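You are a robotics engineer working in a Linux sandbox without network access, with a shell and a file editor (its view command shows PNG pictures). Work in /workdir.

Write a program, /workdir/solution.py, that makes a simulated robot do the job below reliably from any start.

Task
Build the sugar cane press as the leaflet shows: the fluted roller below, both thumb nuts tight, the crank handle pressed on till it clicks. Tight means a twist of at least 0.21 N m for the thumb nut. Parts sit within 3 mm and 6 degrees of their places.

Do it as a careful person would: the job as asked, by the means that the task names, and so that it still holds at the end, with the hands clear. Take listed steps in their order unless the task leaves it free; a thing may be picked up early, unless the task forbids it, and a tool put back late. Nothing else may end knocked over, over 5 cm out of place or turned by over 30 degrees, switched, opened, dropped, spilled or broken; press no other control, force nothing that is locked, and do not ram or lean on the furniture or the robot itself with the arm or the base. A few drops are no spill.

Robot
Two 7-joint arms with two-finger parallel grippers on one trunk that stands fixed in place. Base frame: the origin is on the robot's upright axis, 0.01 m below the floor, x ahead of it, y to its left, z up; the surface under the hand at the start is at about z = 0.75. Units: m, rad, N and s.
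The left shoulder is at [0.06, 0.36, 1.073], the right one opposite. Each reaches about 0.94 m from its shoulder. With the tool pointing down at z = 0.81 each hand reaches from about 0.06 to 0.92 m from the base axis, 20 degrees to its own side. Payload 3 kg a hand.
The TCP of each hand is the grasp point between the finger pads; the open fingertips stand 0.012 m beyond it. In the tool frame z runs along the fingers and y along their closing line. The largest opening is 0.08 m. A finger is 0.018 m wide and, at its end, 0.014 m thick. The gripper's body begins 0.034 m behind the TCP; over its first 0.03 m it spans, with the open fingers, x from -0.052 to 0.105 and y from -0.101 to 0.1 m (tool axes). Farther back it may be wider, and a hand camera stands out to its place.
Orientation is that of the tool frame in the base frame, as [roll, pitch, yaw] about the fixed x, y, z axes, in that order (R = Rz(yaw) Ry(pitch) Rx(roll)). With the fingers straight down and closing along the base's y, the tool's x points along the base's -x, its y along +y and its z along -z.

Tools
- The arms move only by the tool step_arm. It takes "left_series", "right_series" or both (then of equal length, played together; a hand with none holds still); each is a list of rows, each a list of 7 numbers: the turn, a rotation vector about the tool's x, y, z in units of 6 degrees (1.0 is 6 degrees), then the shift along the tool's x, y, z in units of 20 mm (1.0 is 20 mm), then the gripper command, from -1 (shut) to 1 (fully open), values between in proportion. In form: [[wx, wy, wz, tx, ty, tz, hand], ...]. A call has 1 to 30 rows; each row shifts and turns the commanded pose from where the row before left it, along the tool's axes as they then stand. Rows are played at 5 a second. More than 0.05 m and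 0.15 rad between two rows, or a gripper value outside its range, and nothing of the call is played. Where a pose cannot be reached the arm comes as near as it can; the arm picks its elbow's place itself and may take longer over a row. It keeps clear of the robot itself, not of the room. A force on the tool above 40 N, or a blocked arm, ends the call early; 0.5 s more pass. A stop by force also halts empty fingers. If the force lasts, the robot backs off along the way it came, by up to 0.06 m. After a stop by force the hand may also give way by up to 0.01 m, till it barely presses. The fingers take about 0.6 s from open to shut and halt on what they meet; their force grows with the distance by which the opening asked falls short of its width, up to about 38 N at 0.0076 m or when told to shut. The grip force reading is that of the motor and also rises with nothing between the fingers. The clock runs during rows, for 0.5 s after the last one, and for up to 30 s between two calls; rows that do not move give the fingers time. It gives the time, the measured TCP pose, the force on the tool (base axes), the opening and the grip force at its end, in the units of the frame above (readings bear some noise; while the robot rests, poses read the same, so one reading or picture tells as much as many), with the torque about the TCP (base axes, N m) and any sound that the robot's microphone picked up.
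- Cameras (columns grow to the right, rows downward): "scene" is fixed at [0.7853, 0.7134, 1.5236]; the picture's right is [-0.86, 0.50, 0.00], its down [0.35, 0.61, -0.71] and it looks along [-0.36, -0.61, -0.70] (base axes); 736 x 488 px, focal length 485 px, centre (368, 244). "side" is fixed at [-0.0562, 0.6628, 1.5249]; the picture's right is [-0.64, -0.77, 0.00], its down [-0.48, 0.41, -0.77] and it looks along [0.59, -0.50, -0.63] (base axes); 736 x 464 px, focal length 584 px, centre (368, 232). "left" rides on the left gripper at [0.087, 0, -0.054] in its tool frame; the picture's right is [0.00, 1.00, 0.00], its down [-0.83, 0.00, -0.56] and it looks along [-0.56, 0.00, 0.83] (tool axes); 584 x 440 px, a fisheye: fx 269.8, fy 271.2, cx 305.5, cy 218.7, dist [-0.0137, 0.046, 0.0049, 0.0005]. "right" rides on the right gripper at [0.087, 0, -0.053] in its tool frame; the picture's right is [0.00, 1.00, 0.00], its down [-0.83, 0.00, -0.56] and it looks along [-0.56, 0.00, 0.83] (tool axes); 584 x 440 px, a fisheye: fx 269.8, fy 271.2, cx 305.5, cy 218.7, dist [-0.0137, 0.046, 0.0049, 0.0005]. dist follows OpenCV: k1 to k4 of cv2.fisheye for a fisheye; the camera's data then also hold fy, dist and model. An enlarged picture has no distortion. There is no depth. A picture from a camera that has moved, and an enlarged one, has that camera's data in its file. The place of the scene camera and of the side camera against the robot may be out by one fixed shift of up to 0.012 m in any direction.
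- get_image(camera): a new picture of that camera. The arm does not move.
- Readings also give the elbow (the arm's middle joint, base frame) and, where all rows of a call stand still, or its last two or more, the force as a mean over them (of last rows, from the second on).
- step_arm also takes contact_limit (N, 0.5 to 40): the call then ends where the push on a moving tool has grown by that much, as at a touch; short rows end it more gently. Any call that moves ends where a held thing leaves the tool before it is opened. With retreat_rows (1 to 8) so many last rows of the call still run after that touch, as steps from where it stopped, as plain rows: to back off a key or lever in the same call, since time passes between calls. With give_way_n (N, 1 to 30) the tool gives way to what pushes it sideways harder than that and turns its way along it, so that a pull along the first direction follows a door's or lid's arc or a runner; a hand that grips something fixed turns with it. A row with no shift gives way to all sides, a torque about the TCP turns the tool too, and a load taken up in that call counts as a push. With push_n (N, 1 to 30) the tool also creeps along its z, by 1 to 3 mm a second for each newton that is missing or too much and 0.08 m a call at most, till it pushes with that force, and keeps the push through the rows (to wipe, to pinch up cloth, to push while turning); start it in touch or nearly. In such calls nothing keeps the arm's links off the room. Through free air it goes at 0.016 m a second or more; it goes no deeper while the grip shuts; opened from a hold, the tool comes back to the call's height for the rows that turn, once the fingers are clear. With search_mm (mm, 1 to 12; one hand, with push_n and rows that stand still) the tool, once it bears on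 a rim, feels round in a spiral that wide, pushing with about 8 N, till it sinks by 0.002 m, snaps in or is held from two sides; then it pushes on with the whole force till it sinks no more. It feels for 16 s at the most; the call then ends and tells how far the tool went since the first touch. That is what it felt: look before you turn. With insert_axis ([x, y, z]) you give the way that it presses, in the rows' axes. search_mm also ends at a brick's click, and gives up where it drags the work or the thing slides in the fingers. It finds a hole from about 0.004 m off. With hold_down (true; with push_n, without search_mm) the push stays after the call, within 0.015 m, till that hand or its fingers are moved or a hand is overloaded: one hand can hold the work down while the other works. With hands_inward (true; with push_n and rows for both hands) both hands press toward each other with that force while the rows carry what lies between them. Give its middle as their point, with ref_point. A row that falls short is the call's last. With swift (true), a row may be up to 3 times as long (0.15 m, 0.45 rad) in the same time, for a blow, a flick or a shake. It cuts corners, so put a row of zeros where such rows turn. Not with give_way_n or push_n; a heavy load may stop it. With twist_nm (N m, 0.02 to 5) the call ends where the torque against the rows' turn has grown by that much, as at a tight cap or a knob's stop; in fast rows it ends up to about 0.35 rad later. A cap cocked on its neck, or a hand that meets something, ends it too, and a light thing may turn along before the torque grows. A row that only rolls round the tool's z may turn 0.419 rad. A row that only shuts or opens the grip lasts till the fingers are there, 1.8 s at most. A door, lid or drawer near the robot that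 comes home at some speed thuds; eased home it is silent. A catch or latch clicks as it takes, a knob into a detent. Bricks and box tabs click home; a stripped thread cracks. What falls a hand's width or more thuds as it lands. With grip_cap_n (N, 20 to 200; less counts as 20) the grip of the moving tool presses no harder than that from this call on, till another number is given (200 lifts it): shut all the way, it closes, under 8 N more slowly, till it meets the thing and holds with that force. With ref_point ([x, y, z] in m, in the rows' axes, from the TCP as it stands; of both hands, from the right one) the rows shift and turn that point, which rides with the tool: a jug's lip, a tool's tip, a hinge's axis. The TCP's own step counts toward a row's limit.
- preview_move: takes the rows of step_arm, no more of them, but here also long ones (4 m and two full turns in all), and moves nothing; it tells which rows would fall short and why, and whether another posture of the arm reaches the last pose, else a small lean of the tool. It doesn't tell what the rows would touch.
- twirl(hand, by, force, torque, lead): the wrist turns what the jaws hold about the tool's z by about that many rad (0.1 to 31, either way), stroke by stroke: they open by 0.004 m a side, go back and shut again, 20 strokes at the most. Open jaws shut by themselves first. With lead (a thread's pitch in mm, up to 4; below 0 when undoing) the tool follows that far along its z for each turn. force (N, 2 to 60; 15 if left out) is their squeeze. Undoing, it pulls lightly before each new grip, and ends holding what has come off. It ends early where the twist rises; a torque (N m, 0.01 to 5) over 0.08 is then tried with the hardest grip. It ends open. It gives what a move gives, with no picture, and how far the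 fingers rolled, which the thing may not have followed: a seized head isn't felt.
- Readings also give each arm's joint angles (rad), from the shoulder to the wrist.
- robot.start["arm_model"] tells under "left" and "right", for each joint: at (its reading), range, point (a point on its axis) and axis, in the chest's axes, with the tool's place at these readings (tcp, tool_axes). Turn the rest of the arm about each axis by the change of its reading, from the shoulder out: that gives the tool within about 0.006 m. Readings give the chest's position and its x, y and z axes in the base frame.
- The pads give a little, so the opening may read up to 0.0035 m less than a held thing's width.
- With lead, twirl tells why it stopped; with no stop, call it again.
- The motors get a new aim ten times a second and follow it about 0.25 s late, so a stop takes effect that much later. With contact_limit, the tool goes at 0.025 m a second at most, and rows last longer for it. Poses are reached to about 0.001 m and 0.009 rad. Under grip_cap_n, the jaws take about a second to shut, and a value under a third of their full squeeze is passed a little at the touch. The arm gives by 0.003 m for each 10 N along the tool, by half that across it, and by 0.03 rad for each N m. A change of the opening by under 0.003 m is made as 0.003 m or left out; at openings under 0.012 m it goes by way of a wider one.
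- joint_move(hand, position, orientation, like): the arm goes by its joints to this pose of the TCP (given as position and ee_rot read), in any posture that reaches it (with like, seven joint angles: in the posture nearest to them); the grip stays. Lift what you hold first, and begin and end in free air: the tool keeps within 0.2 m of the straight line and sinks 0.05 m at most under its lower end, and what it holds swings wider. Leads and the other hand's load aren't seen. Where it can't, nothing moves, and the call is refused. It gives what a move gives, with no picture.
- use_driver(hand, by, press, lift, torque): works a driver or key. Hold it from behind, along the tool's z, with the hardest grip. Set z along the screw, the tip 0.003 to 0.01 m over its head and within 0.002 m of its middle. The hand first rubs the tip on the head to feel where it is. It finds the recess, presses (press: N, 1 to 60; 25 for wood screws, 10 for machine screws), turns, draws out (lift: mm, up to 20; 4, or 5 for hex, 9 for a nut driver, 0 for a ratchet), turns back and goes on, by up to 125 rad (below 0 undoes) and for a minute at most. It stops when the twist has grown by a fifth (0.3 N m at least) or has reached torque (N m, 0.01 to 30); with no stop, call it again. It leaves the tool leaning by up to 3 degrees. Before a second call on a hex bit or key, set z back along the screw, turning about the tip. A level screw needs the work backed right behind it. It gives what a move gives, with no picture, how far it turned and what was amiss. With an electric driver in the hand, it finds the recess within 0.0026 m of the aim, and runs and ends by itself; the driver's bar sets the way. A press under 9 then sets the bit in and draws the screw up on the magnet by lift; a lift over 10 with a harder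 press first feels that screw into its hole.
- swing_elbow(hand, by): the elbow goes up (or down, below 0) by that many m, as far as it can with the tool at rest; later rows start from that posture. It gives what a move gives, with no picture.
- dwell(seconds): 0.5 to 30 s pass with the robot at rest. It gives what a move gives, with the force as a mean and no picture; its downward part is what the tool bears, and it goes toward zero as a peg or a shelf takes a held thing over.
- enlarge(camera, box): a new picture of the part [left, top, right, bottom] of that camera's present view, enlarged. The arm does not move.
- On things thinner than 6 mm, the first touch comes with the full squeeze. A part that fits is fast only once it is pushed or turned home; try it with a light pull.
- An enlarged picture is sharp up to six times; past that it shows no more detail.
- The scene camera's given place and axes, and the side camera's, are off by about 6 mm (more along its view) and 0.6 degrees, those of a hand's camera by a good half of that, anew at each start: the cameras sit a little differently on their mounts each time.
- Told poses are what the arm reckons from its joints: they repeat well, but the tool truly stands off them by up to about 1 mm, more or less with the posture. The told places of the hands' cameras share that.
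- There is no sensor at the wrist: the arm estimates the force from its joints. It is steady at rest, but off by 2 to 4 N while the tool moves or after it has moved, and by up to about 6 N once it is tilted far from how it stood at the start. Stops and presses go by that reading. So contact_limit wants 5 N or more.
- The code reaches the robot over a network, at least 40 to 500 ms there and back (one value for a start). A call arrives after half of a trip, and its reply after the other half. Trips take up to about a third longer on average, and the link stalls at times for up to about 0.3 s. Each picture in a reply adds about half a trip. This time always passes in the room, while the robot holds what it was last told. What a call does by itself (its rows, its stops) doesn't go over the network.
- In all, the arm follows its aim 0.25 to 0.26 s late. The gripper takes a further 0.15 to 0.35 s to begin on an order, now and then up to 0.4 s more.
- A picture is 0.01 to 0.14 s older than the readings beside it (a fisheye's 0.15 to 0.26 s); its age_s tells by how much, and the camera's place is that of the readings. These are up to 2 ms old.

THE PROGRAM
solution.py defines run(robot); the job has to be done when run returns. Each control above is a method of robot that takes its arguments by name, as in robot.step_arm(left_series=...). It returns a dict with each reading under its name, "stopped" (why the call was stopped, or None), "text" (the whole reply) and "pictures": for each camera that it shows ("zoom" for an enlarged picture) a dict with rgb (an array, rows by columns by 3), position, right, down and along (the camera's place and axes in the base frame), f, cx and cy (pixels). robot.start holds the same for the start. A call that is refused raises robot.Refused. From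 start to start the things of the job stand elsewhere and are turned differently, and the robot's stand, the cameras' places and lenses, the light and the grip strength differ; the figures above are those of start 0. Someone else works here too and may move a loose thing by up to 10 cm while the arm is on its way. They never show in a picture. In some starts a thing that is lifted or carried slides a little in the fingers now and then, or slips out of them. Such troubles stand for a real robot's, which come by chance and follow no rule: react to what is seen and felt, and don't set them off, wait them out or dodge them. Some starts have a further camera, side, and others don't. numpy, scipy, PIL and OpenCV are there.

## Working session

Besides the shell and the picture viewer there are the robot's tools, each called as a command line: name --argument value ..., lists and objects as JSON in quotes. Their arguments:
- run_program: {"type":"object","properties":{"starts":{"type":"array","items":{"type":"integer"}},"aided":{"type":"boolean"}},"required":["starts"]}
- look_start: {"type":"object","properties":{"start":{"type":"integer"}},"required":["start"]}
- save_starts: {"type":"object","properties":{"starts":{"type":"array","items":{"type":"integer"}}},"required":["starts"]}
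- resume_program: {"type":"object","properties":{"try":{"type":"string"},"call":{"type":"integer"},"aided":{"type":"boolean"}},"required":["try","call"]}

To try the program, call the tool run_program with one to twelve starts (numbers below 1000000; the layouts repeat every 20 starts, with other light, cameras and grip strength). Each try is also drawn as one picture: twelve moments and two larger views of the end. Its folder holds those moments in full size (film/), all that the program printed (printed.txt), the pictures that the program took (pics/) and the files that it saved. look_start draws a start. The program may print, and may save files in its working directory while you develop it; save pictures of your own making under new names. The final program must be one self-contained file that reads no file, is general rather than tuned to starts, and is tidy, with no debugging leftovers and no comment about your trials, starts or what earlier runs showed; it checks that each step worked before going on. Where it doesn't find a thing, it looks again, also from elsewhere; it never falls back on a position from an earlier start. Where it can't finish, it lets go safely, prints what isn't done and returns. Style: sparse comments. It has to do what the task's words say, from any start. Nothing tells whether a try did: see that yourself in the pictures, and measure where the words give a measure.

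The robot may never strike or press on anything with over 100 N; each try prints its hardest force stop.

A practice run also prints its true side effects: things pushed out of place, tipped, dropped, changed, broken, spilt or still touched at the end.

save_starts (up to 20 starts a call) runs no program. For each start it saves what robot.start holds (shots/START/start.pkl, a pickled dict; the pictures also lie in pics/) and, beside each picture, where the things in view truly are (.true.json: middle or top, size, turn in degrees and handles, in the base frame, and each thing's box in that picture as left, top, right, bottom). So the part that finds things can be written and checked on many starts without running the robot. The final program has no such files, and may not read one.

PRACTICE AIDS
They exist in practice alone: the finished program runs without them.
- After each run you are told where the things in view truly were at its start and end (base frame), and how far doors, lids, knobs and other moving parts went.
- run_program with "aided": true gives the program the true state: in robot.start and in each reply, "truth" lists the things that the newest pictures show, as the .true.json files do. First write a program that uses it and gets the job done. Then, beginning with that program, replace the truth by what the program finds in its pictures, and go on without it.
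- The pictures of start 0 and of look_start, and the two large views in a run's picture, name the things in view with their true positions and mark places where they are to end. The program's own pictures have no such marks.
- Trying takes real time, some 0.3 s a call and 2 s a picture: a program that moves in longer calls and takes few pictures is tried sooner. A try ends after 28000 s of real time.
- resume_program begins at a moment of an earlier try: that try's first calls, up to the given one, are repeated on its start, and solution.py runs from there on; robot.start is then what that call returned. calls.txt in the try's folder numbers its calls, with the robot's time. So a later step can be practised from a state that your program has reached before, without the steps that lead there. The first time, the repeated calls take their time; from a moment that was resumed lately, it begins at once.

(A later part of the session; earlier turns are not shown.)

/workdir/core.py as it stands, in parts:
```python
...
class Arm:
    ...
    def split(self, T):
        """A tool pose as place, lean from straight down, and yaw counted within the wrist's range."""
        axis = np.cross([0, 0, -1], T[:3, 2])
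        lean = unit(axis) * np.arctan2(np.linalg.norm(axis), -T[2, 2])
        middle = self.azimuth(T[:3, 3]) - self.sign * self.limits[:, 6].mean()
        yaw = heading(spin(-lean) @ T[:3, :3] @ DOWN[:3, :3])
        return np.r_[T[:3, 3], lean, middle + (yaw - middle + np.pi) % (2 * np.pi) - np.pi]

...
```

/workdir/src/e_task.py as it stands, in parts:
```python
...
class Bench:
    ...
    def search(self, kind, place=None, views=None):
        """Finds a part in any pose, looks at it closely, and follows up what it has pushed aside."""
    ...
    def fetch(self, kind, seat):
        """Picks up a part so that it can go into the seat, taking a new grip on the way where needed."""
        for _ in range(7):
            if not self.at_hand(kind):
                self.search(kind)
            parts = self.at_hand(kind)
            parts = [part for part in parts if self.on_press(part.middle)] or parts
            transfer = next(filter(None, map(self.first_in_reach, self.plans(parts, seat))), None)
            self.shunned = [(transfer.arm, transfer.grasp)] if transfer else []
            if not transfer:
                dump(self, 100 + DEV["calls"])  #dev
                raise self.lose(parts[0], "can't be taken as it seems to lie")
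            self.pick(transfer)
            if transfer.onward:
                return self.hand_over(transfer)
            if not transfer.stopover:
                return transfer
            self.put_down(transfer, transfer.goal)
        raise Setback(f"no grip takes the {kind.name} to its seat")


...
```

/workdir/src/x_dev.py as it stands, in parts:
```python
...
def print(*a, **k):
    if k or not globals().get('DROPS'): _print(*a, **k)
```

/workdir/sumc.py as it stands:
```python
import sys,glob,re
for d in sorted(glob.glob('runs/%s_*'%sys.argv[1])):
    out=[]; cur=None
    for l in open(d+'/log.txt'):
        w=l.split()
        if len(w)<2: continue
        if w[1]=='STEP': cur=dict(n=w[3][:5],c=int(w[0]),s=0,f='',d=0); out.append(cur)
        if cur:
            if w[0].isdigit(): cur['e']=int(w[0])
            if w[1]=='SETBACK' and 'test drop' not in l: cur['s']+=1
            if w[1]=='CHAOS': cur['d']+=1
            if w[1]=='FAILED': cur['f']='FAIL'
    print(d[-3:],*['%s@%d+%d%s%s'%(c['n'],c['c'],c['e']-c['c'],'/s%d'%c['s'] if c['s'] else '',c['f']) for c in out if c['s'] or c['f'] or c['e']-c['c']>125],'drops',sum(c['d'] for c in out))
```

run_program --starts '[241,243,245,247,249,251,253,255]' --aided true

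```text
start 241: the program ran to its end; ended at 3099 s after 1197 calls; force stops 0; side effects: cp bridge was dropped, not set down; cp block was dropped, not set down; cp pan was dropped, not set down; cp idler was dropped, not set down; picture: runs/040_start241/film.png
truly, at the start (base frame, m): juice pan middle [0.428, 0.194, 0.745], turned -123.0 degrees; fluted roller middle [0.44, -0.473, 0.763], turned 173.0 degrees; smooth roller middle [0.524, -0.456, 0.763], turned 177.0 degrees; tall block middle [0.496, -0.034, 0.758], turned 161.0 degrees; short block middle [0.393, -0.152, 0.743], turned 20.0 degrees; tall block middle [0.348, 0.053, 0.758], turned 178.0 degrees; short block middle [0.428, -0.023, 0.743], turned -120.0 degrees; top bridge middle [0.651, -0.082, 0.744], turned -77.0 degrees; feed plate middle [0.681, 0.129, 0.787], turned -118.0 degrees; thumb nut middle [0.42, -0.094, 0.741], turned 167.0 degrees; thumb nut middle [0.372, -0.267, 0.741], turned -144.0 degrees; crank handle middle [0.308, -0.542, 0.743], turned -23.0 degrees; cane press leaflet middle [0.818, -0.248, 0.864], turned -90.0 degrees; plate rest middle [0.681, 0.129, 0.743], turned -118.0 degrees; roller rest middle [0.482, -0.456, 0.738], turned -90.0 degrees
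truly, at the end (base frame, m): juice pan middle [0.523, -0.217, 0.753], turned 84.0 degrees; fluted roller middle [0.52, -0.235, 0.811], turned 175.0 degrees; smooth roller middle [0.569, -0.238, 0.787], turned -48.0 degrees; tall block middle [0.527, -0.152, 0.838], turned 85.0 degrees; short block middle [0.528, -0.152, 0.876], turned 85.0 degrees; tall block middle [0.516, -0.281, 0.838], turned -95.0 degrees; short block middle [0.516, -0.282, 0.876], turned 85.0 degrees; top bridge middle [0.523, -0.217, 0.902], turned -95.0 degrees; feed plate middle [0.476, -0.213, 0.838], turned 85.0 degrees; thumb nut middle [0.712, -0.152, 0.741], turned 81.0 degrees; thumb nut middle [0.547, -0.154, 0.907], turned -68.0 degrees; crank handle middle [0.51, -0.346, 0.786], turned 175.0 degrees

start 243: the program ran to its end; ended at 1932 s after 784 calls; force stops 1, the hardest at 40 N; side effects: cp spacer on the floor; picture: runs/040_start243/film.png
truly, at the start (base frame, m): juice pan middle [0.476, 0.138, 0.758], turned 35.0 degrees; fluted roller middle [0.55, -0.503, 0.775], turned 171.0 degrees; smooth roller middle [0.635, -0.49, 0.775], turned 174.0 degrees; tall block middle [0.686, -0.157, 0.77], turned 22.0 degrees; short block middle [0.702, -0.078, 0.755], turned -66.0 degrees; tall block middle [0.538, -0.067, 0.77], turned -168.0 degrees; short block middle [0.476, -0.074, 0.755], turned 49.0 degrees; top bridge middle [0.636, 0.015, 0.757], turned -4.0 degrees; feed plate middle [0.635, 0.182, 0.8], turned -108.0 degrees; thumb nut middle [0.406, -0.086, 0.754], turned -43.0 degrees; thumb nut middle [0.389, -0.362, 0.754], turned 80.0 degrees; crank handle middle [0.434, -0.615, 0.756], turned -41.0 degrees; plate rest middle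 [0.635, 0.182, 0.756], turned -108.0 degrees; cane press leaflet middle [0.811, -0.384, 0.876], turned -95.0 degrees; roller rest middle [0.593, -0.488, 0.75], turned -93.0 degrees
truly, at the end (base frame, m): juice pan middle [0.529, -0.227, 0.766], turned 86.0 degrees; fluted roller middle [0.528, -0.245, 0.823], turned 176.0 degrees; smooth roller middle [0.635, -0.49, 0.775], turned 175.0 degrees; tall block middle [0.626, -0.159, 0.015], turned -12.0 degrees; short block middle [0.702, -0.078, 0.755], turned -66.0 degrees; tall block middle [0.533, -0.162, 0.85], turned 86.0 degrees; short block middle [0.476, -0.074, 0.755], turned 49.0 degrees; top bridge middle [0.636, 0.015, 0.757], turned -4.0 degrees; feed plate middle [0.635, 0.182, 0.8], turned -108.0 degrees; thumb nut middle [0.406, -0.086, 0.754], turned -43.0 degrees; thumb nut middle [0.387, -0.344, 0.758], turned 76.0 degrees; crank handle middle [0.434, -0.615, 0.756], turned -41.0 degrees; plate rest middle [0.635, 0.182, 0.756], turned -108.0 degrees

start 245: the program ran to its end; ended at 5002 s after 1719 calls; force stops 0; side effects: cp drive on the floor; cp bridge was dropped, not set down; cp drive was dropped, not set down; cp pan was dropped, not set down; cp idler was dropped, not set down; cp block was dropped, not set down; picture: runs/040_start245/film.png
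truly, at the start (base frame, m): juice pan middle [0.477, 0.406, 0.759], turned -147.0 degrees; fluted roller middle [0.452, -0.3, 0.776], turned 175.0 degrees; smooth roller middle [0.535, -0.281, 0.776], turned 178.0 degrees; tall block middle [0.377, 0.202, 0.771], turned -32.0 degrees; short block middle [0.617, 0.033, 0.756], turned 8.0 degrees; tall block middle [0.477, 0.099, 0.771], turned 156.0 degrees; short block middle [0.555, 0.206, 0.756], turned 135.0 degrees; top bridge middle [0.366, -0.064, 0.758], turned 89.0 degrees; feed plate middle [0.672, 0.336, 0.801], turned -53.0 degrees; thumb nut middle [0.35, -0.264, 0.755], turned 22.0 degrees; thumb nut middle [0.599, -0.37, 0.755], turned 119.0 degrees; crank handle middle [0.319, -0.394, 0.757], turned 1.0 degrees; cane press leaflet middle [0.753, -0.175, 0.877], turned -93.0 degrees; roller rest middle [0.493, -0.282, 0.751], turned -89.0 degrees; plate rest middle [0.672, 0.336, 0.757], turned -53.0 degrees
truly, at the end (base frame, m): juice pan middle [0.608, 0.064, 0.764], turned 13.0 degrees; fluted roller middle [0.317, -0.604, 0.029], turned 86.0 degrees; smooth roller middle [0.62, -0.087, 0.768], turned 51.0 degrees; tall block middle [0.503, 0.015, 0.851], turned 87.0 degrees; short block middle [0.618, 0.038, 0.756], turned 8.0 degrees; tall block middle [0.495, -0.115, 0.851], turned 87.0 degrees; short block middle [0.502, 0.015, 0.889], turned -93.0 degrees; top bridge middle [0.35, -0.036, 0.759], turned 71.0 degrees; feed plate middle [0.672, 0.336, 0.801], turned -53.0 degrees; thumb nut middle [0.35, -0.264, 0.755], turned 22.0 degrees; thumb nut middle [0.599, -0.37, 0.755], turned 119.0 degrees; crank handle middle [0.319, -0.394, 0.757], turned 1.0 degrees; roller rest middle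 [0.494, -0.282, 0.751], turned -89.0 degrees

start 247: the program ran to its end; ended at 1788 s after 727 calls; force stops 0; side effects: none; picture: runs/040_start247/film.png
truly, at the start (base frame, m): juice pan middle [0.379, 0.14, 0.753], turned 35.0 degrees; fluted roller middle [0.505, -0.412, 0.77], turned 173.0 degrees; smooth roller middle [0.589, -0.395, 0.77], turned 177.0 degrees; tall block middle [0.376, -0.126, 0.765], turned 64.0 degrees; short block middle [0.381, -0.212, 0.75], turned -133.0 degrees; tall block middle [0.598, 0.033, 0.765], turned 16.0 degrees; short block middle [0.391, -0.023, 0.75], turned 9.0 degrees; top bridge middle [0.57, 0.121, 0.752], turned 178.0 degrees; feed plate middle [0.555, 0.228, 0.795], turned -103.0 degrees; thumb nut middle [0.652, -0.141, 0.749], turned 157.0 degrees; thumb nut middle [0.406, -0.512, 0.749], turned -163.0 degrees; crank handle middle [0.363, -0.426, 0.751], turned 20.0 degrees; roller rest middle [0.547, -0.395, 0.745], turned -91.0 degrees; plate rest middle [0.555, 0.228, 0.751], turned -103.0 degrees; cane press leaflet middle [0.791, 0.002, 0.871], turned -85.0 degrees
truly, at the end (base frame, m): juice pan middle [0.523, -0.125, 0.761], turned 95.0 degrees; fluted roller middle [0.524, -0.144, 0.818], turned -176.0 degrees; smooth roller middle [0.589, -0.395, 0.77], turned 179.0 degrees; tall block middle [0.155, 0.055, 0.065], turned 24.0 degrees; short block middle [0.381, -0.212, 0.75], turned -133.0 degrees; tall block middle [0.518, -0.062, 0.845], turned -86.0 degrees; short block middle [0.391, -0.023, 0.75], turned 9.0 degrees; top bridge middle [0.57, 0.121, 0.752], turned 178.0 degrees; feed plate middle [0.555, 0.228, 0.795], turned -103.0 degrees; thumb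 nut middle [0.652, -0.141, 0.749], turned 157.0 degrees; thumb nut middle [0.406, -0.512, 0.749], turned -163.0 degrees; crank handle middle [0.363, -0.426, 0.751], turned 20.0 degrees; cane press leaflet middle [0.791, 0.002, 0.871], turned -85.0 degrees; plate rest middle [0.555, 0.228, 0.751], turned -103.0 degrees

start 249: the program ran to its end; ended at 1864 s after 840 calls; force stops 0; side effects: none; picture: runs/040_start249/film.png
truly, at the start (base frame, m): juice pan middle [0.495, 0.165, 0.748], turned -23.0 degrees; fluted roller middle [0.729, -0.52, 0.765], turned -162.0 degrees; smooth roller middle [0.799, -0.47, 0.765], turned -159.0 degrees; tall block middle [0.678, 0.229, 0.76], turned -178.0 degrees; short block middle [0.558, -0.062, 0.745], turned -53.0 degrees; tall block middle [0.572, 0.039, 0.76], turned 159.0 degrees; short block middle [0.491, -0.114, 0.745], turned 103.0 degrees; top bridge middle [0.759, 0.015, 0.747], turned -17.0 degrees; feed plate middle [0.63, 0.134, 0.79], turned -61.0 degrees; thumb nut middle [0.51, -0.21, 0.744], turned 78.0 degrees; thumb nut middle [0.594, -0.384, 0.744], turned 164.0 degrees; crank handle middle [0.48, -0.588, 0.746], turned 3.0 degrees; plate rest middle [0.63, 0.134, 0.746], turned -61.0 degrees; palm knob middle [0.499, 0.457, 0.751], turned -87.0 degrees
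truly, at the end (base frame, m):

start 251: the program ran to its end; ended at 4386 s after 1905 calls; force stops 0; side effects: cp bridge is still touched; cp block was dropped, not set down; cp block was dropped, not set down; cp bridge was dropped, not set down; cp drive was dropped, not set down; picture: runs/040_start251/film.png
truly, at the start (base frame, m): juice pan middle [0.379, 0.1, 0.75], turned 31.0 degrees; fluted roller middle [0.491, -0.45, 0.767], turned -171.0 degrees; smooth roller middle [0.567, -0.411, 0.767], turned -168.0 degrees; tall block middle [0.339, -0.092, 0.762], turned -24.0 degrees; short block middle [0.371, -0.328, 0.747], turned -158.0 degrees; tall block middle [0.378, -0.163, 0.762], turned -1.0 degrees; short block middle [0.703, 0.157, 0.747], turned -85.0 degrees; top bridge middle [0.559, 0.07, 0.749], turned -80.0 degrees; feed plate middle [0.499, 0.225, 0.792], turned -78.0 degrees; thumb nut middle [0.63, -0.088, 0.746], turned -97.0 degrees; thumb nut middle [0.647, -0.233, 0.746], turned -95.0 degrees; crank handle middle [0.376, -0.523, 0.748], turned 26.0 degrees; plate rest middle [0.499, 0.225, 0.748], turned -78.0 degrees; roller rest middle [0.527, -0.422, 0.742], turned -75.0 degrees; cane press leaflet middle [0.784, -0.134, 0.868], turned -83.0 degrees
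truly, at the end (base frame, m): juice pan middle [0.518, -0.161, 0.758], turned -86.0 degrees; fluted roller middle [0.519, -0.178, 0.815], turned 4.0 degrees; smooth roller middle [0.519, -0.17, 0.873], turned -85.0 degrees; tall block middle [0.523, -0.226, 0.842], turned -86.0 degrees; short block middle [0.513, -0.096, 0.88], turned 95.0 degrees; tall block middle [0.513, -0.096, 0.842], turned -86.0 degrees; short block middle [0.521, -0.157, 0.759], turned 33.0 degrees; top bridge middle [0.518, -0.159, 0.933], turned 94.0 degrees; feed plate middle [0.499, 0.225, 0.792], turned -78.0 degrees; thumb nut middle [0.622, -0.072, 0.746], turned -113.0 degrees; thumb nut middle [0.647, -0.233, 0.746], turned -95.0 degrees; crank handle middle [0.376, -0.523, 0.748], turned 26.0 degrees; cane press leaflet middle [0.784, -0.134, 0.868], turned -83.0 degrees; roller rest middle [0.527, -0.422, 0.742], turned -75.0 degrees; plate rest middle [0.499, 0.225, 0.748], turned -78.0 degrees

start 253: the program ran to its end; ended at 4246 s after 1471 calls; force stops 0; side effects: cp block on the floor; cp bridge was dropped, not set down; cp block was dropped, not set down; cp idler was dropped, not set down; cp drive was dropped, not set down; picture: runs/040_start253/film.png
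truly, at the start (base frame, m): juice pan middle [0.431, 0.267, 0.747], turned 100.0 degrees; fluted roller middle [0.518, -0.309, 0.764], turned 149.0 degrees; smooth roller middle [0.601, -0.329, 0.764], turned 152.0 degrees; tall block middle [0.385, 0.072, 0.759], turned -129.0 degrees; short block middle [0.308, -0.124, 0.745], turned -70.0 degrees; tall block middle [0.402, 0.168, 0.759], turned -34.0 degrees; short block middle [0.693, 0.028, 0.745], turned -13.0 degrees; top bridge middle [0.578, 0.112, 0.746], turned 97.0 degrees; feed plate middle [0.628, 0.293, 0.789], turned -84.0 degrees; thumb nut middle [0.375, -0.078, 0.743], turned 168.0 degrees; thumb nut middle [0.463, 0.082, 0.743], turned 43.0 degrees; crank handle middle [0.435, -0.48, 0.745], turned -40.0 degrees; cane press leaflet middle [0.807, -0.146, 0.865], turned -98.0 degrees; plate rest middle [0.628, 0.293, 0.745], turned -84.0 degrees; roller rest middle [0.563, -0.311, 0.739], turned -115.0 degrees
truly, at the end (base frame, m): juice pan middle [0.517, -0.082, 0.755], turned 83.0 degrees; fluted roller middle [0.55, -0.073, 0.776], turned 61.0 degrees; smooth roller middle [0.517, -0.081, 0.865], turned 174.0 degrees; tall block middle [0.524, -0.016, 0.839], turned -96.0 degrees; short block middle [0.39, 0.342, 0.005], turned 147.0 degrees; tall block middle [0.51, -0.146, 0.839], turned -96.0 degrees; short block middle [0.524, -0.016, 0.878], turned -96.0 degrees; top bridge middle [0.628, 0.027, 0.747], turned 95.0 degrees; feed plate middle [0.628, 0.293, 0.789], turned -84.0 degrees; thumb nut middle [0.482, 0.165, 0.743], turned -117.0 degrees; thumb nut middle [0.464, 0.082, 0.743], turned 42.0 degrees; crank handle middle [0.435, -0.48, 0.745], turned -40.0 degrees;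 cane press leaflet middle [0.809, -0.146, 0.865], turned -98.0 degrees; plate rest middle [0.628, 0.293, 0.745], turned -84.0 degrees; roller rest middle [0.563, -0.311, 0.74], turned -115.0 degrees

start 255: the program ran to its end; ended at 3193 s after 1124 calls; force stops 1, the hardest at 46 N; side effects: cp feed is still touched; cp block was dropped, not set down; cp pan was dropped, not set down; cp bridge was dropped, not set down; picture: runs/040_start255/film.png
truly, at the start (base frame, m): juice pan middle [0.706, 0.112, 0.749], turned -51.0 degrees; fluted roller middle [0.395, -0.41, 0.767], turned 176.0 degrees; smooth roller middle [0.478, -0.389, 0.767], turned 179.0 degrees; tall block middle [0.521, 0.003, 0.762], turned 85.0 degrees; short block middle [0.3, -0.242, 0.747], turned 51.0 degrees; tall block middle [0.349, -0.037, 0.762], turned 74.0 degrees; short block middle [0.4, 0.018, 0.747], turned 64.0 degrees; top bridge middle [0.435, 0.082, 0.748], turned -1.0 degrees; feed plate middle [0.42, 0.225, 0.791], turned -119.0 degrees; thumb nut middle [0.453, -0.038, 0.745], turned 169.0 degrees; thumb nut middle [0.6, -0.299, 0.745], turned 153.0 degrees; crank handle middle [0.29, -0.372, 0.747], turned 0.0 degrees; cane press leaflet middle [0.768, -0.215, 0.868], turned -94.0 degrees; plate rest middle [0.42, 0.225, 0.747], turned -119.0 degrees; roller rest middle [0.436, -0.391, 0.742], turned -88.0 degrees; palm knob middle [0.39, 0.523, 0.753], turned -93.0 degrees
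truly, at the end (base frame, m): juice pan middle [0.461, -0.173, 0.757], turned 87.0 degrees; fluted roller middle [0.46, -0.19, 0.815], turned 177.0 degrees; smooth roller middle [0.461, -0.172, 0.868], turned -3.0 degrees; tall block middle [0.458, -0.237, 0.842], turned -93.0 degrees; short block middle [0.583, 0.111, 0.754], turned -154.0 degrees; tall block middle [0.465, -0.107, 0.842], turned -93.0 degrees; short block middle [0.465, -0.107, 0.88], turned -93.0 degrees; top bridge middle [0.461, -0.172, 0.906], turned -93.0 degrees; feed plate middle [0.312, 0.037, 0.786], turned 87.0 degrees; thumb nut middle [0.485, -0.108, 0.911], turned -116.0 degrees; thumb nut middle [0.437, -0.236, 0.911], turned 49.0 degrees; crank handle middle [0.29, -0.372, 0.747], turned 0.0 degrees; plate rest middle [0.42, 0.225, 0.747], turned -119.0 degrees
```

```bash
cd /workdir && python3 sumc.py 040; for s in 241 243 245 247 249 251 253 255; do echo "== $s"; grep -E "CHAOS|TRUE|FAILED|SETBACK" runs/040_start$s/log.txt | grep -v "test drop" | sed -E 's/ +/ /g; s/\[ ?([-0-9.]+ [-0-9.]+ [-0-9.]+) [^]]*\]/[\1]/; s/SETBACK (the )?//; s/ as it seems to lie//; s/\(stopped in row [0-9]+ \([a-z]+ hand\):/(/; s/; the commanded.*//' | cut -c1-70 | awk '{k=$0; sub(/^ ?[0-9]+ /,"",k); if(k!=p) printf "%s;", $0; p=k}'; echo; done
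```

```text
241 juice@54+92/s1 flute@146+88/s1 tall@252+99/s1 smoot@351+127/s4FAIL short@478+63/s1 thumb@657+75/s1 thumb@732+317/s5FAIL drops 11
243 juice@54+132/s1 tall@202+169/s1 tall@371+413/s5FAIL drops 3
245 juice@54+300/s4FAIL flute@354+428/s4FAIL smoot@948+128/s4FAIL short@1076+110/s1 short@1186+442/s5FAIL top@1628+91/s5FAIL drops 7
247 juice@53+42/s1 tall@111+184/s1 tall@295+432/s5FAIL drops 3
249 juice@54+461/s4FAIL tall@532+67/s1 tall@599+241/s5FAIL drops 4
251 juice@53+81/s1 tall@153+151/s1 tall@304+170/s2 smoot@474+450/s5FAIL short@1040+563/s4FAIL top@1603+302/s5FAIL drops 8
253 juice@62+63/s1 flute@125+107/s5FAIL tall@291+129/s1 short@476+286/s2 short@762+619/s5FAIL top@1381+90/s4FAIL drops 7
255 juice@54+68/s2 tall@201+160/s2 smoot@361+59/s1 short@482+120/s5FAIL thumb@680+189/s2 thumb@869+193/s1 feed@1062+62/s1 drops 10
== 241
 67 CHAOS 38 40 [0.4 0.3 168.2]; 72 TRUE juice pan (144, 49, 25) [-1. 51.] 91 tilt 9; 72 juice pan isn't in its seat; 158 CHAOS 35 36 [-0.2 -1.1 193.5]; 163 TRUE fluted roller (2, 27, 83) [ -6. 172.] -113 tilt 44; 163 fluted roller isn't in its seat; 247 CHAOS 27 25 [-0.8 65.8 186.1]; 252 TRUE tall block (-1, 65, 106) [ 79. 132.] 90 tilt 0; 252 TRUE tall block (-197, 253, 26) [-1. 52.] 183 tilt 0; 266 CHAOS 43 42 [-0.1 -64.9 187.5]; 271 TRUE tall block (0, 65, 106) [ 79. 132.] 91 tilt 0; 271 TRUE tall block (161, -71, 10) [-1. 21.] 127 tilt 90; 271 tall block isn't in its seat; 362 CHAOS 23 28 [31.8 -19.6 199.9]; 367 TRUE smooth roller (50, -13, 55) [13. 98.] -39 tilt 78; 382 smooth roller can't be taken; 478 FAILED 4 the smooth roller can't be taken; 491 CHAOS 27 28 [-0. 65. 194.1]; 496 TRUE short block (-134, 53, 11) [-1. 23.] 25 tilt 0; 496 TRUE short block (-14, 248, 11) [-1. 23.] 167 tilt 180; 496 short block isn't in its seat;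 572 CHAOS 39 37 [-0.2 -65.1 186.3]; 577 TRUE short block (1, 65, 144) [132. 156.] 90 tilt 0; 577 TRUE short block (0, -65, 144) [132. 156.] 90 tilt 0; 590 CHAOS 19 24 [31. 40.3 192.8]; 597 TRUE top bridge (145, 78, 12) [-1. 25.] -65 tilt 0; 669 CHAOS 36 37 [21. 65. 194.1]; 674 TRUE thumb nut (184, 81, 9) [-1. 19.] 86 tilt 180; 674 TRUE thumb nut (-145, -64, 9) [-1. 19.] -139 tilt 0; 674 thumb nut isn't in its seat; 732 thumb nut can't be taken;1049 thumb nut isn't where it was seen;1049 FAILED 9 the thumb nut isn't where it was seen;1063 CHAOS 39 44 [-58.5 14.2 157.];1067 TRUE feed plate (-162, -15, 2) [-1. 4.] 109 tilt 90;1136 CHAOS 28 30 [-1.1 -125.9 110.8];1141 TRUE crank handle (-78, -147, 11) [-1. 24.] -39 tilt 90;
== 243
 67 CHAOS 35 39 [-4.4 13.7 193.1]; 72 TRUE juice pan (-224, -148, 14) [-0. 28.] -78 tilt 0; 130 left hand didn't arrive (out of reach); 197 CHAOS 30 28 [-1.3 -0.4 174.4]; 202 TRUE fluted roller (1, -18, 79) [ 46. 112.] 180 tilt 90; 215 CHAOS 24 25 [0.1 65.2 194.8]; 220 TRUE tall block (92, 74, -728) [-739. -717.] -8 tilt 90; 220 TRUE tall block (-3, 160, 27) [ 1. 54.] -164 tilt 0; 220 tall block isn't in its seat; 451 no tall block is in sight; 784 FAILED 3 no tall block is in sight;
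== 245
 66 CHAOS 42 46 [5.3 14.6 196.6]; 71 TRUE juice pan (117, 129, 20) [ 1. 39.] -11 tilt 173; 96 juice pan isn't where it was seen; 354 no juice pan is in sight; 354 FAILED 0 no juice pan is in sight; 365 CHAOS 23 28 [-23.5 -37.4 218.6]; 370 TRUE fluted roller (-151, -562, -715) [-748. -682.] 89 tilt 90; 542 no fluted roller is in sight; 782 FAILED 1 no fluted roller is in sight; 795 CHAOS 28 30 [-0.8 76.8 193.1]; 800 TRUE tall block (-136, 245, 26) [-0. 53.] -29 tilt 0; 800 TRUE tall block (-78, 283, 11) [-0. 22.] 94 tilt 90; 872 CHAOS 27 30 [-16.9 -41.8 191.7]; 877 TRUE tall block (1, 65, 106) [ 80. 133.] 90 tilt 0; 877 TRUE tall block (244, 265, 11) [-0. 22.] 12 tilt 90; 962 CHAOS 24 27 [10.8 -6.1 209.7]; 967 TRUE smooth roller (143, 5, 24) [ 1. 48.] 35 tilt 90; 991 smooth roller can't be taken;1057 smooth roller isn't where it was seen;1076 smooth roller can't be taken;1076 FAILED 4 the smooth roller can't be taken;1087 CHAOS 23 28 [32.3 107.7 179.8];1092 TRUE short block (114, 94, 11) [-0. 23.] 11 tilt 0;1092 TRUE short block (-30, 161, 11) [-0. 23.] 73 tilt 180;1119 right hand didn't arrive ( the arm was blocked (hand on something;1283 no short block is in sight;1628 FAILED 6 no short block is in sight;1639 CHAOS 25 26 [-0.1 1. 193.8];1644 TRUE top bridge (-149, 6, 15) [-13. 43.] 74 tilt 139;1644 top bridge isn't in its seat;1662 top bridge can't be taken;1719 FAILED 7 the top bridge can't be taken;
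== 247
 59 juice pan isn't where it was seen; 90 CHAOS 37 38 [1.5 -0.9 136.7]; 95 TRUE juice pan (0, 1, 22) [ 8. 36.] 91 tilt 0; 106 CHAOS 28 26 [-1.1 0.6 173.3]; 111 TRUE fluted roller (0, -18, 79) [ 46. 112.] -180 tilt 90; 125 CHAOS 37 36 [0.6 65.6 184.8]; 130 TRUE tall block (-356, 205, -675) [-694. -656.] 20 tilt 90; 130 TRUE tall block (84, 153, 25) [-1. 52.] 12 tilt 0; 130 tall block isn't in its seat; 392 no tall block is in sight; 727 FAILED 3 no tall block is in sight;
== 249
 67 CHAOS 39 44 [-16. 22. 193.2]; 72 TRUE juice pan (-206, 123, 22) [-8. 53.] -119 tilt 167; 271 no juice pan is in sight; 515 FAILED 0 no juice pan is in sight; 527 CHAOS 29 29 [0.7 1.4 172.5]; 532 TRUE fluted roller (2, -24, 84) [ 45. 122.] -174 tilt 86; 546 CHAOS 45 46 [-0.3 65.4 194.4]; 551 TRUE tall block (56, 452, 26) [-1. 52.] -181 tilt 0; 551 TRUE tall block (145, 148, 10) [-1. 21.] 121 tilt 90; 551 tall block isn't in its seat; 650 CHAOS 31 32 [0.6 -64. 192.5]; 655 TRUE tall block (1, 65, 105) [ 79. 132.] -90 tilt 0; 655 TRUE tall block (-103, 10, 18) [-1. 37.] -145 tilt 90; 655 tall block isn't in its seat; 683 tall block isn't where it was seen; 750 tall block sits 12.4 mm off; 807 tall block sits 15.5 mm off; 840 tall block sits 15.7 mm off; 840 FAILED 3 the tall block sits 15.7 mm off;
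== 251
 66 CHAOS 35 38 [1.3 0.4 193.7]; 71 TRUE juice pan (97, 16, 24) [-0. 49.] 72 tilt 8; 71 juice pan isn't in its seat; 148 CHAOS 32 29 [-0.4 -1.1 175.4]; 153 TRUE fluted roller (-1, -18, 79) [ 46. 112.] -1 tilt 90; 166 CHAOS 30 32 [-7.9 75.5 194.7]; 173 TRUE tall block (-108, 428, 13) [ 1. 23.] 127 tilt 90; 173 TRUE tall block (-140, 10, 27) [ 1. 54.] -6 tilt 0; 227 tall block can't be taken; 329 right hand didn't arrive (out of reach); 396 CHAOS 31 30 [0.8 -63.7 187.]; 401 TRUE tall block (113, 1, 11) [-0. 22.] 75 tilt 90; 401 TRUE tall block (0, 65, 106) [ 80. 133.] -91 tilt 0; 401 tall block isn't in its seat; 486 CHAOS 32 32 [0.4 -0.1 174.1]; 491 TRUE smooth roller (0, -10, 137) [108. 165.] -96 tilt 93; 491 smooth roller isn't in its seat; 686 no smooth roller is in sight; 924 FAILED 4 no smooth roller is in sight; 937 CHAOS 49 52 [-15.8 80.9 192.9]; 942 TRUE short block (-133, 333, 12) [ 1. 24.] 105 tilt 0; 942 TRUE short block (209, 303, 12) [ 1. 24.] -90 tilt 0;1070 CHAOS 34 39 [27.8 -14. 158.6];1077 TRUE short block (1, 66, 145) [134. 157.] 90 tilt 0;1077 TRUE short block (3, 5, 24) [13. 35.] 27 tilt 90;1297 no short block is in sight;1603 FAILED 6 no short block is in sight;1616 CHAOS 28 29 [-0.8 0.7 193.5];1621 TRUE top bridge (-233, 108, 13) [-0. 26.] -127 tilt 0;1621 top bridge isn't in its seat;1718 top bridge doesn't go in;1905 FAILED 7 the top bridge doesn't go in;
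== 253
 76 CHAOS 33 36 [-0.2 -1.2 189.5]; 81 TRUE juice pan (86, 3, 25) [-0. 51.] 155 tilt 11; 81 juice pan isn't in its seat; 136 CHAOS 20 22 [0.5 -0.7 215.3]; 141 TRUE fluted roller (32, -22, 46) [ 4. 87.] 85 tilt 83; 141 fluted roller isn't in its seat; 177 fluted roller can't be taken; 232 FAILED 1 the fluted roller can't be taken; 243 CHAOS 26 31 [-28.4 110.6 169.6]; 248 TRUE tall block (-155, 135, 26) [-0. 53.] -125 tilt 0; 248 TRUE tall block (-164, 192, 11) [-0. 22.] -144 tilt 90; 321 CHAOS 44 47 [-12.2 -86.5 189.6]; 326 TRUE tall block (1, 64, 106) [ 80. 133.] -91 tilt 0; 326 TRUE tall block (10, -295, 11) [-0. 22.] -108 tilt 90; 349 no room to take the tall block this way; 433 CHAOS 22 25 [9.7 -11.6 208.4]; 438 TRUE smooth roller (132, -27, 30) [-7. 67.] 70 tilt 100; 490 CHAOS 37 41 [-37.5 50.1 171.5]; 495 TRUE short block (-171, 404, -726) [-737. -714.] 153 tilt 0; 495 TRUE short block (164, 126, 14) [ 3. 26.] -7 tilt 0; 541 short block can't be taken; 879 no short block is in sight; 941 short block can't be taken;1173 no short block is in sight;1381 FAILED 6 no short block is in sight;1394 CHAOS 26 31 [26.6 50.3 190.5];1399 TRUE top bridge (99, 119, 14) [-14. 42.] 101 tilt 139;1414 top bridge can't be taken;1471 FAILED 7 the top bridge can't be taken;
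== 255
 56 left hand didn't arrive (out of reach); 69 CHAOS 48 48 [1.4 -0.1 112.8]; 74 TRUE juice pan (3, -7, 26) [ 8. 43.] 82 tilt 3; 74 juice pan isn't in its seat; 136 CHAOS 37 34 [0.5 0.3 173.6]; 141 TRUE fluted roller (0, -18, 80) [ 53. 107.] 180 tilt 90; 156 CHAOS 36 38 [7.3 76.4 195.8]; 161 TRUE tall block (-12, 190, 10) [-1. 21.] 77 tilt 90; 161 TRUE tall block (-119, 128, 26) [-1. 52.] 77 tilt 0; 212 left hand didn't arrive ( the arm was blocked; 273 CHAOS 38 37 [-1.1 -64.6 187.4]; 278 TRUE tall block (174, -13, 11) [-0. 22.] 176 tilt 90; 278 TRUE tall block (-1, 65, 107) [ 80. 133.] -90 tilt 0; 278 tall block isn't in its seat; 374 CHAOS 30 32 [0.1 -0.3 211.7]; 379 smooth roller isn't in its seat; 435 CHAOS 37 41 [-29.9 95.2 171.5]; 440 TRUE short block (-5, 125, 11) [-1. 23.] -44 tilt 180; 440 TRUE short block (-141, 249, 11) [-1. 23.] 65 tilt 0; 485 short block isn't where it was seen; 525 no room to take the short block this way; 602 FAILED 6 no room to take the short block this way; 613 CHAOS 24 26 [-3.5 13.3 195.1]; 618 TRUE top bridge (-58, 116, 17) [-0. 36.] 2 tilt 10; 693 CHAOS 21 26 [57. 42.5 191.8]; 698 TRUE thumb nut (65, 574, 14) [-4. 33.] 64 tilt 90; 698 TRUE thumb nut (164, 32, 10) [-0. 20.] -57 tilt 180; 751 thumb nut isn't where it was seen; 944 CHAOS 40 37 [-19.1 -66.1 193.2]; 949 TRUE thumb nut (20, 65, 176) [166. 186.] -114 tilt 0; 949 TRUE thumb nut (12, -165, 10) [-0. 20.] -119 tilt 180; 949 thumb nut isn't in its seat;1075 CHAOS 34 39 [-58.3 15.6 184.7];1079 TRUE feed plate (-157, 7, 2) [-0. 5.] 96 tilt 90;1119 right hand didn't arrive ( the force on the tool passed its limit;
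```

```bash
cd /workdir && python3 - <<'E'
import glob,re
n=0
for f in sorted(glob.glob('runs/0*/log.txt')):
    if int(f[5:8])<17: continue
    last=None; step=None
    for l in open(f):
        w=l.split()
        if len(w)>2 and w[1]=='STEP': step=w[3]
        if len(w)>2 and w[1]=='gripped': g=int(w[0]); last=None; n+=1
        if len(w)>2 and w[1]=='carry': last=(int(w[0])-g,w[2])
        if 'STOP' in l and 'left the tool' in l: print(f[5:17],step,'calls',int(w[0])-g,'row',re.search(r'row (\d+)',l)[1],last,end=' | ')
print(n)
E
tail -25 runs/040_start255/log.txt | cut -c1-180
```

```text
019_start8/l fluted calls 1 row 5 None | 019_start8/l tall calls 1 row 19 None | 020_start112 top calls 2 row 8 (1, '27') | 021_start106 short calls 2 row 18 (1, '32') | 021_start106 short calls 2 row 16 (1, '24') | 021_start106 short calls 2 row 27 (1, '46') | 021_start114 crank calls 2 row 18 (1, '23') | 021_start116 tall calls 2 row 20 (1, '37') | 021_start118 tall calls 2 row 5 (1, '27') | 021_start118 thumb calls 2 row 5 (1, '27') | 023_start110 feed calls 2 row 4 (1, '37') | 026_start110 feed calls 2 row 4 (1, '22') | 026_start110 feed calls 2 row 4 (1, '24') | 030_start136 tall calls 2 row 21 (1, '35') | 030_start136 tall calls 2 row 4 (1, '41') | 030_start136 tall calls 2 row 4 (1, '34') | 031_start140 short calls 2 row 18 (1, '39') | 031_start140 top calls 2 row 26 (1, '23') | 031_start140 thumb calls 2 row 17 (1, '28') | 031_start140 thumb calls 2 row 7 (1, '64') | 031_start140 thumb calls 2 row 15 (1, '42') | 031_start142 short calls 2 row 28 (1, '41') | 031_start142 top calls 2 row 13 (1, '25') | 031_start142 feed calls 2 row 4 (1, '34') | 031_start154 top calls 2 row 11 (1, '25') | 031_start154 feed calls 2 row 23 (1, '36') | 031_start156 tall calls 2 row 23 (1, '26')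 | 031_start156 tall calls 2 row 5 (1, '26') | 031_start156 short calls 2 row 6 (1, '41') | 031_start156 short calls 2 row 21 (1, '29') | 031_start158 short calls 2 row 8 (1, '44') | 032_start163 top calls 2 row 7 (1, '26') | 032_start169 fluted calls 2 row 8 (1, '20') | 032_start169 crank calls 2 row 5 (1, '19') | 032_start179 fluted calls 1 row 6 None | 032_start179 tall calls 2 row 14 (1, '28') | 035_start197 tall calls 2 row 16 (1, '40') | 036_start202 thumb calls 2 row 11 (1, '27') | 036_start214 short calls 2 row 9 (1, '36') | 036_start214 short calls 2 row 27 (1, '61') | 037_start220 juice calls 2 row 19 (1, '43') | 037_start220 short calls 2 row 13 (1, '24') | 037_start220 feed calls 14 row 10 (13, '24') | 037_start232 juice calls 2 row 15 (1, '19') | 037_start232 juice calls 2 row 12 (1, '17') | 037_start232 feed calls 2 row 7 (1, '32') | 037_start234 short calls 2 row 20 (1, '40') | 037_start234 short calls 2 row 22 (1, '22') | 037_start238 tall calls 2 row 8 (1, '36') | 039_start308 juice calls 2 row 30 (1, '27') | 039_start308 juice calls 3 row 7 (1, '40') | 1457
    part = self.persist(self.place, kind, seat)
  File "solution.py", line 1960, in persist
    self.recover(setback.lost)
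    ~~~~~~~~~~~~^^^^^^^^^^^^^^
  File "solution.py", line 1935, in recover
    self.put_back(transfer)
    ~~~~~~~~~~~~~^^^^^^^^^^
  File "solution.py", line 1693, in put_back
    self.put_down(transfer, T)
    ~~~~~~~~~~~~~^^^^^^^^^^^^^
  File "solution.py", line 1686, in put_down
    self.let_go(arm, transfer.opening)
    ~~~~~~~~~~~^^^^^^^^^^^^^^^^^^^^^^^
  File "solution.py", line 1671, in let_go
    arm.grip(opening)
    ~~~~~~~~^^^^^^^^^
  File "solution.py", line 1067, in grip
    self.play([self.T], pause=2, **options)
    ~~~~~~~~~^^^^^^^^^^^^^^^^^^^^^^^^^^^^^^
  File "solution.py", line 1035, in play
    rows = self.rows(poses + poses[-1:] * pause)
  File "solution.py", line 1024, in rows
    hand = float(np.clip(self.opening / 0.04 - 1, -1, 1))
                         ~~~~~~~~~~~~~^~~~~~
TypeError: unsupported operand type(s) for /: 'NoneType' and 'float'
```

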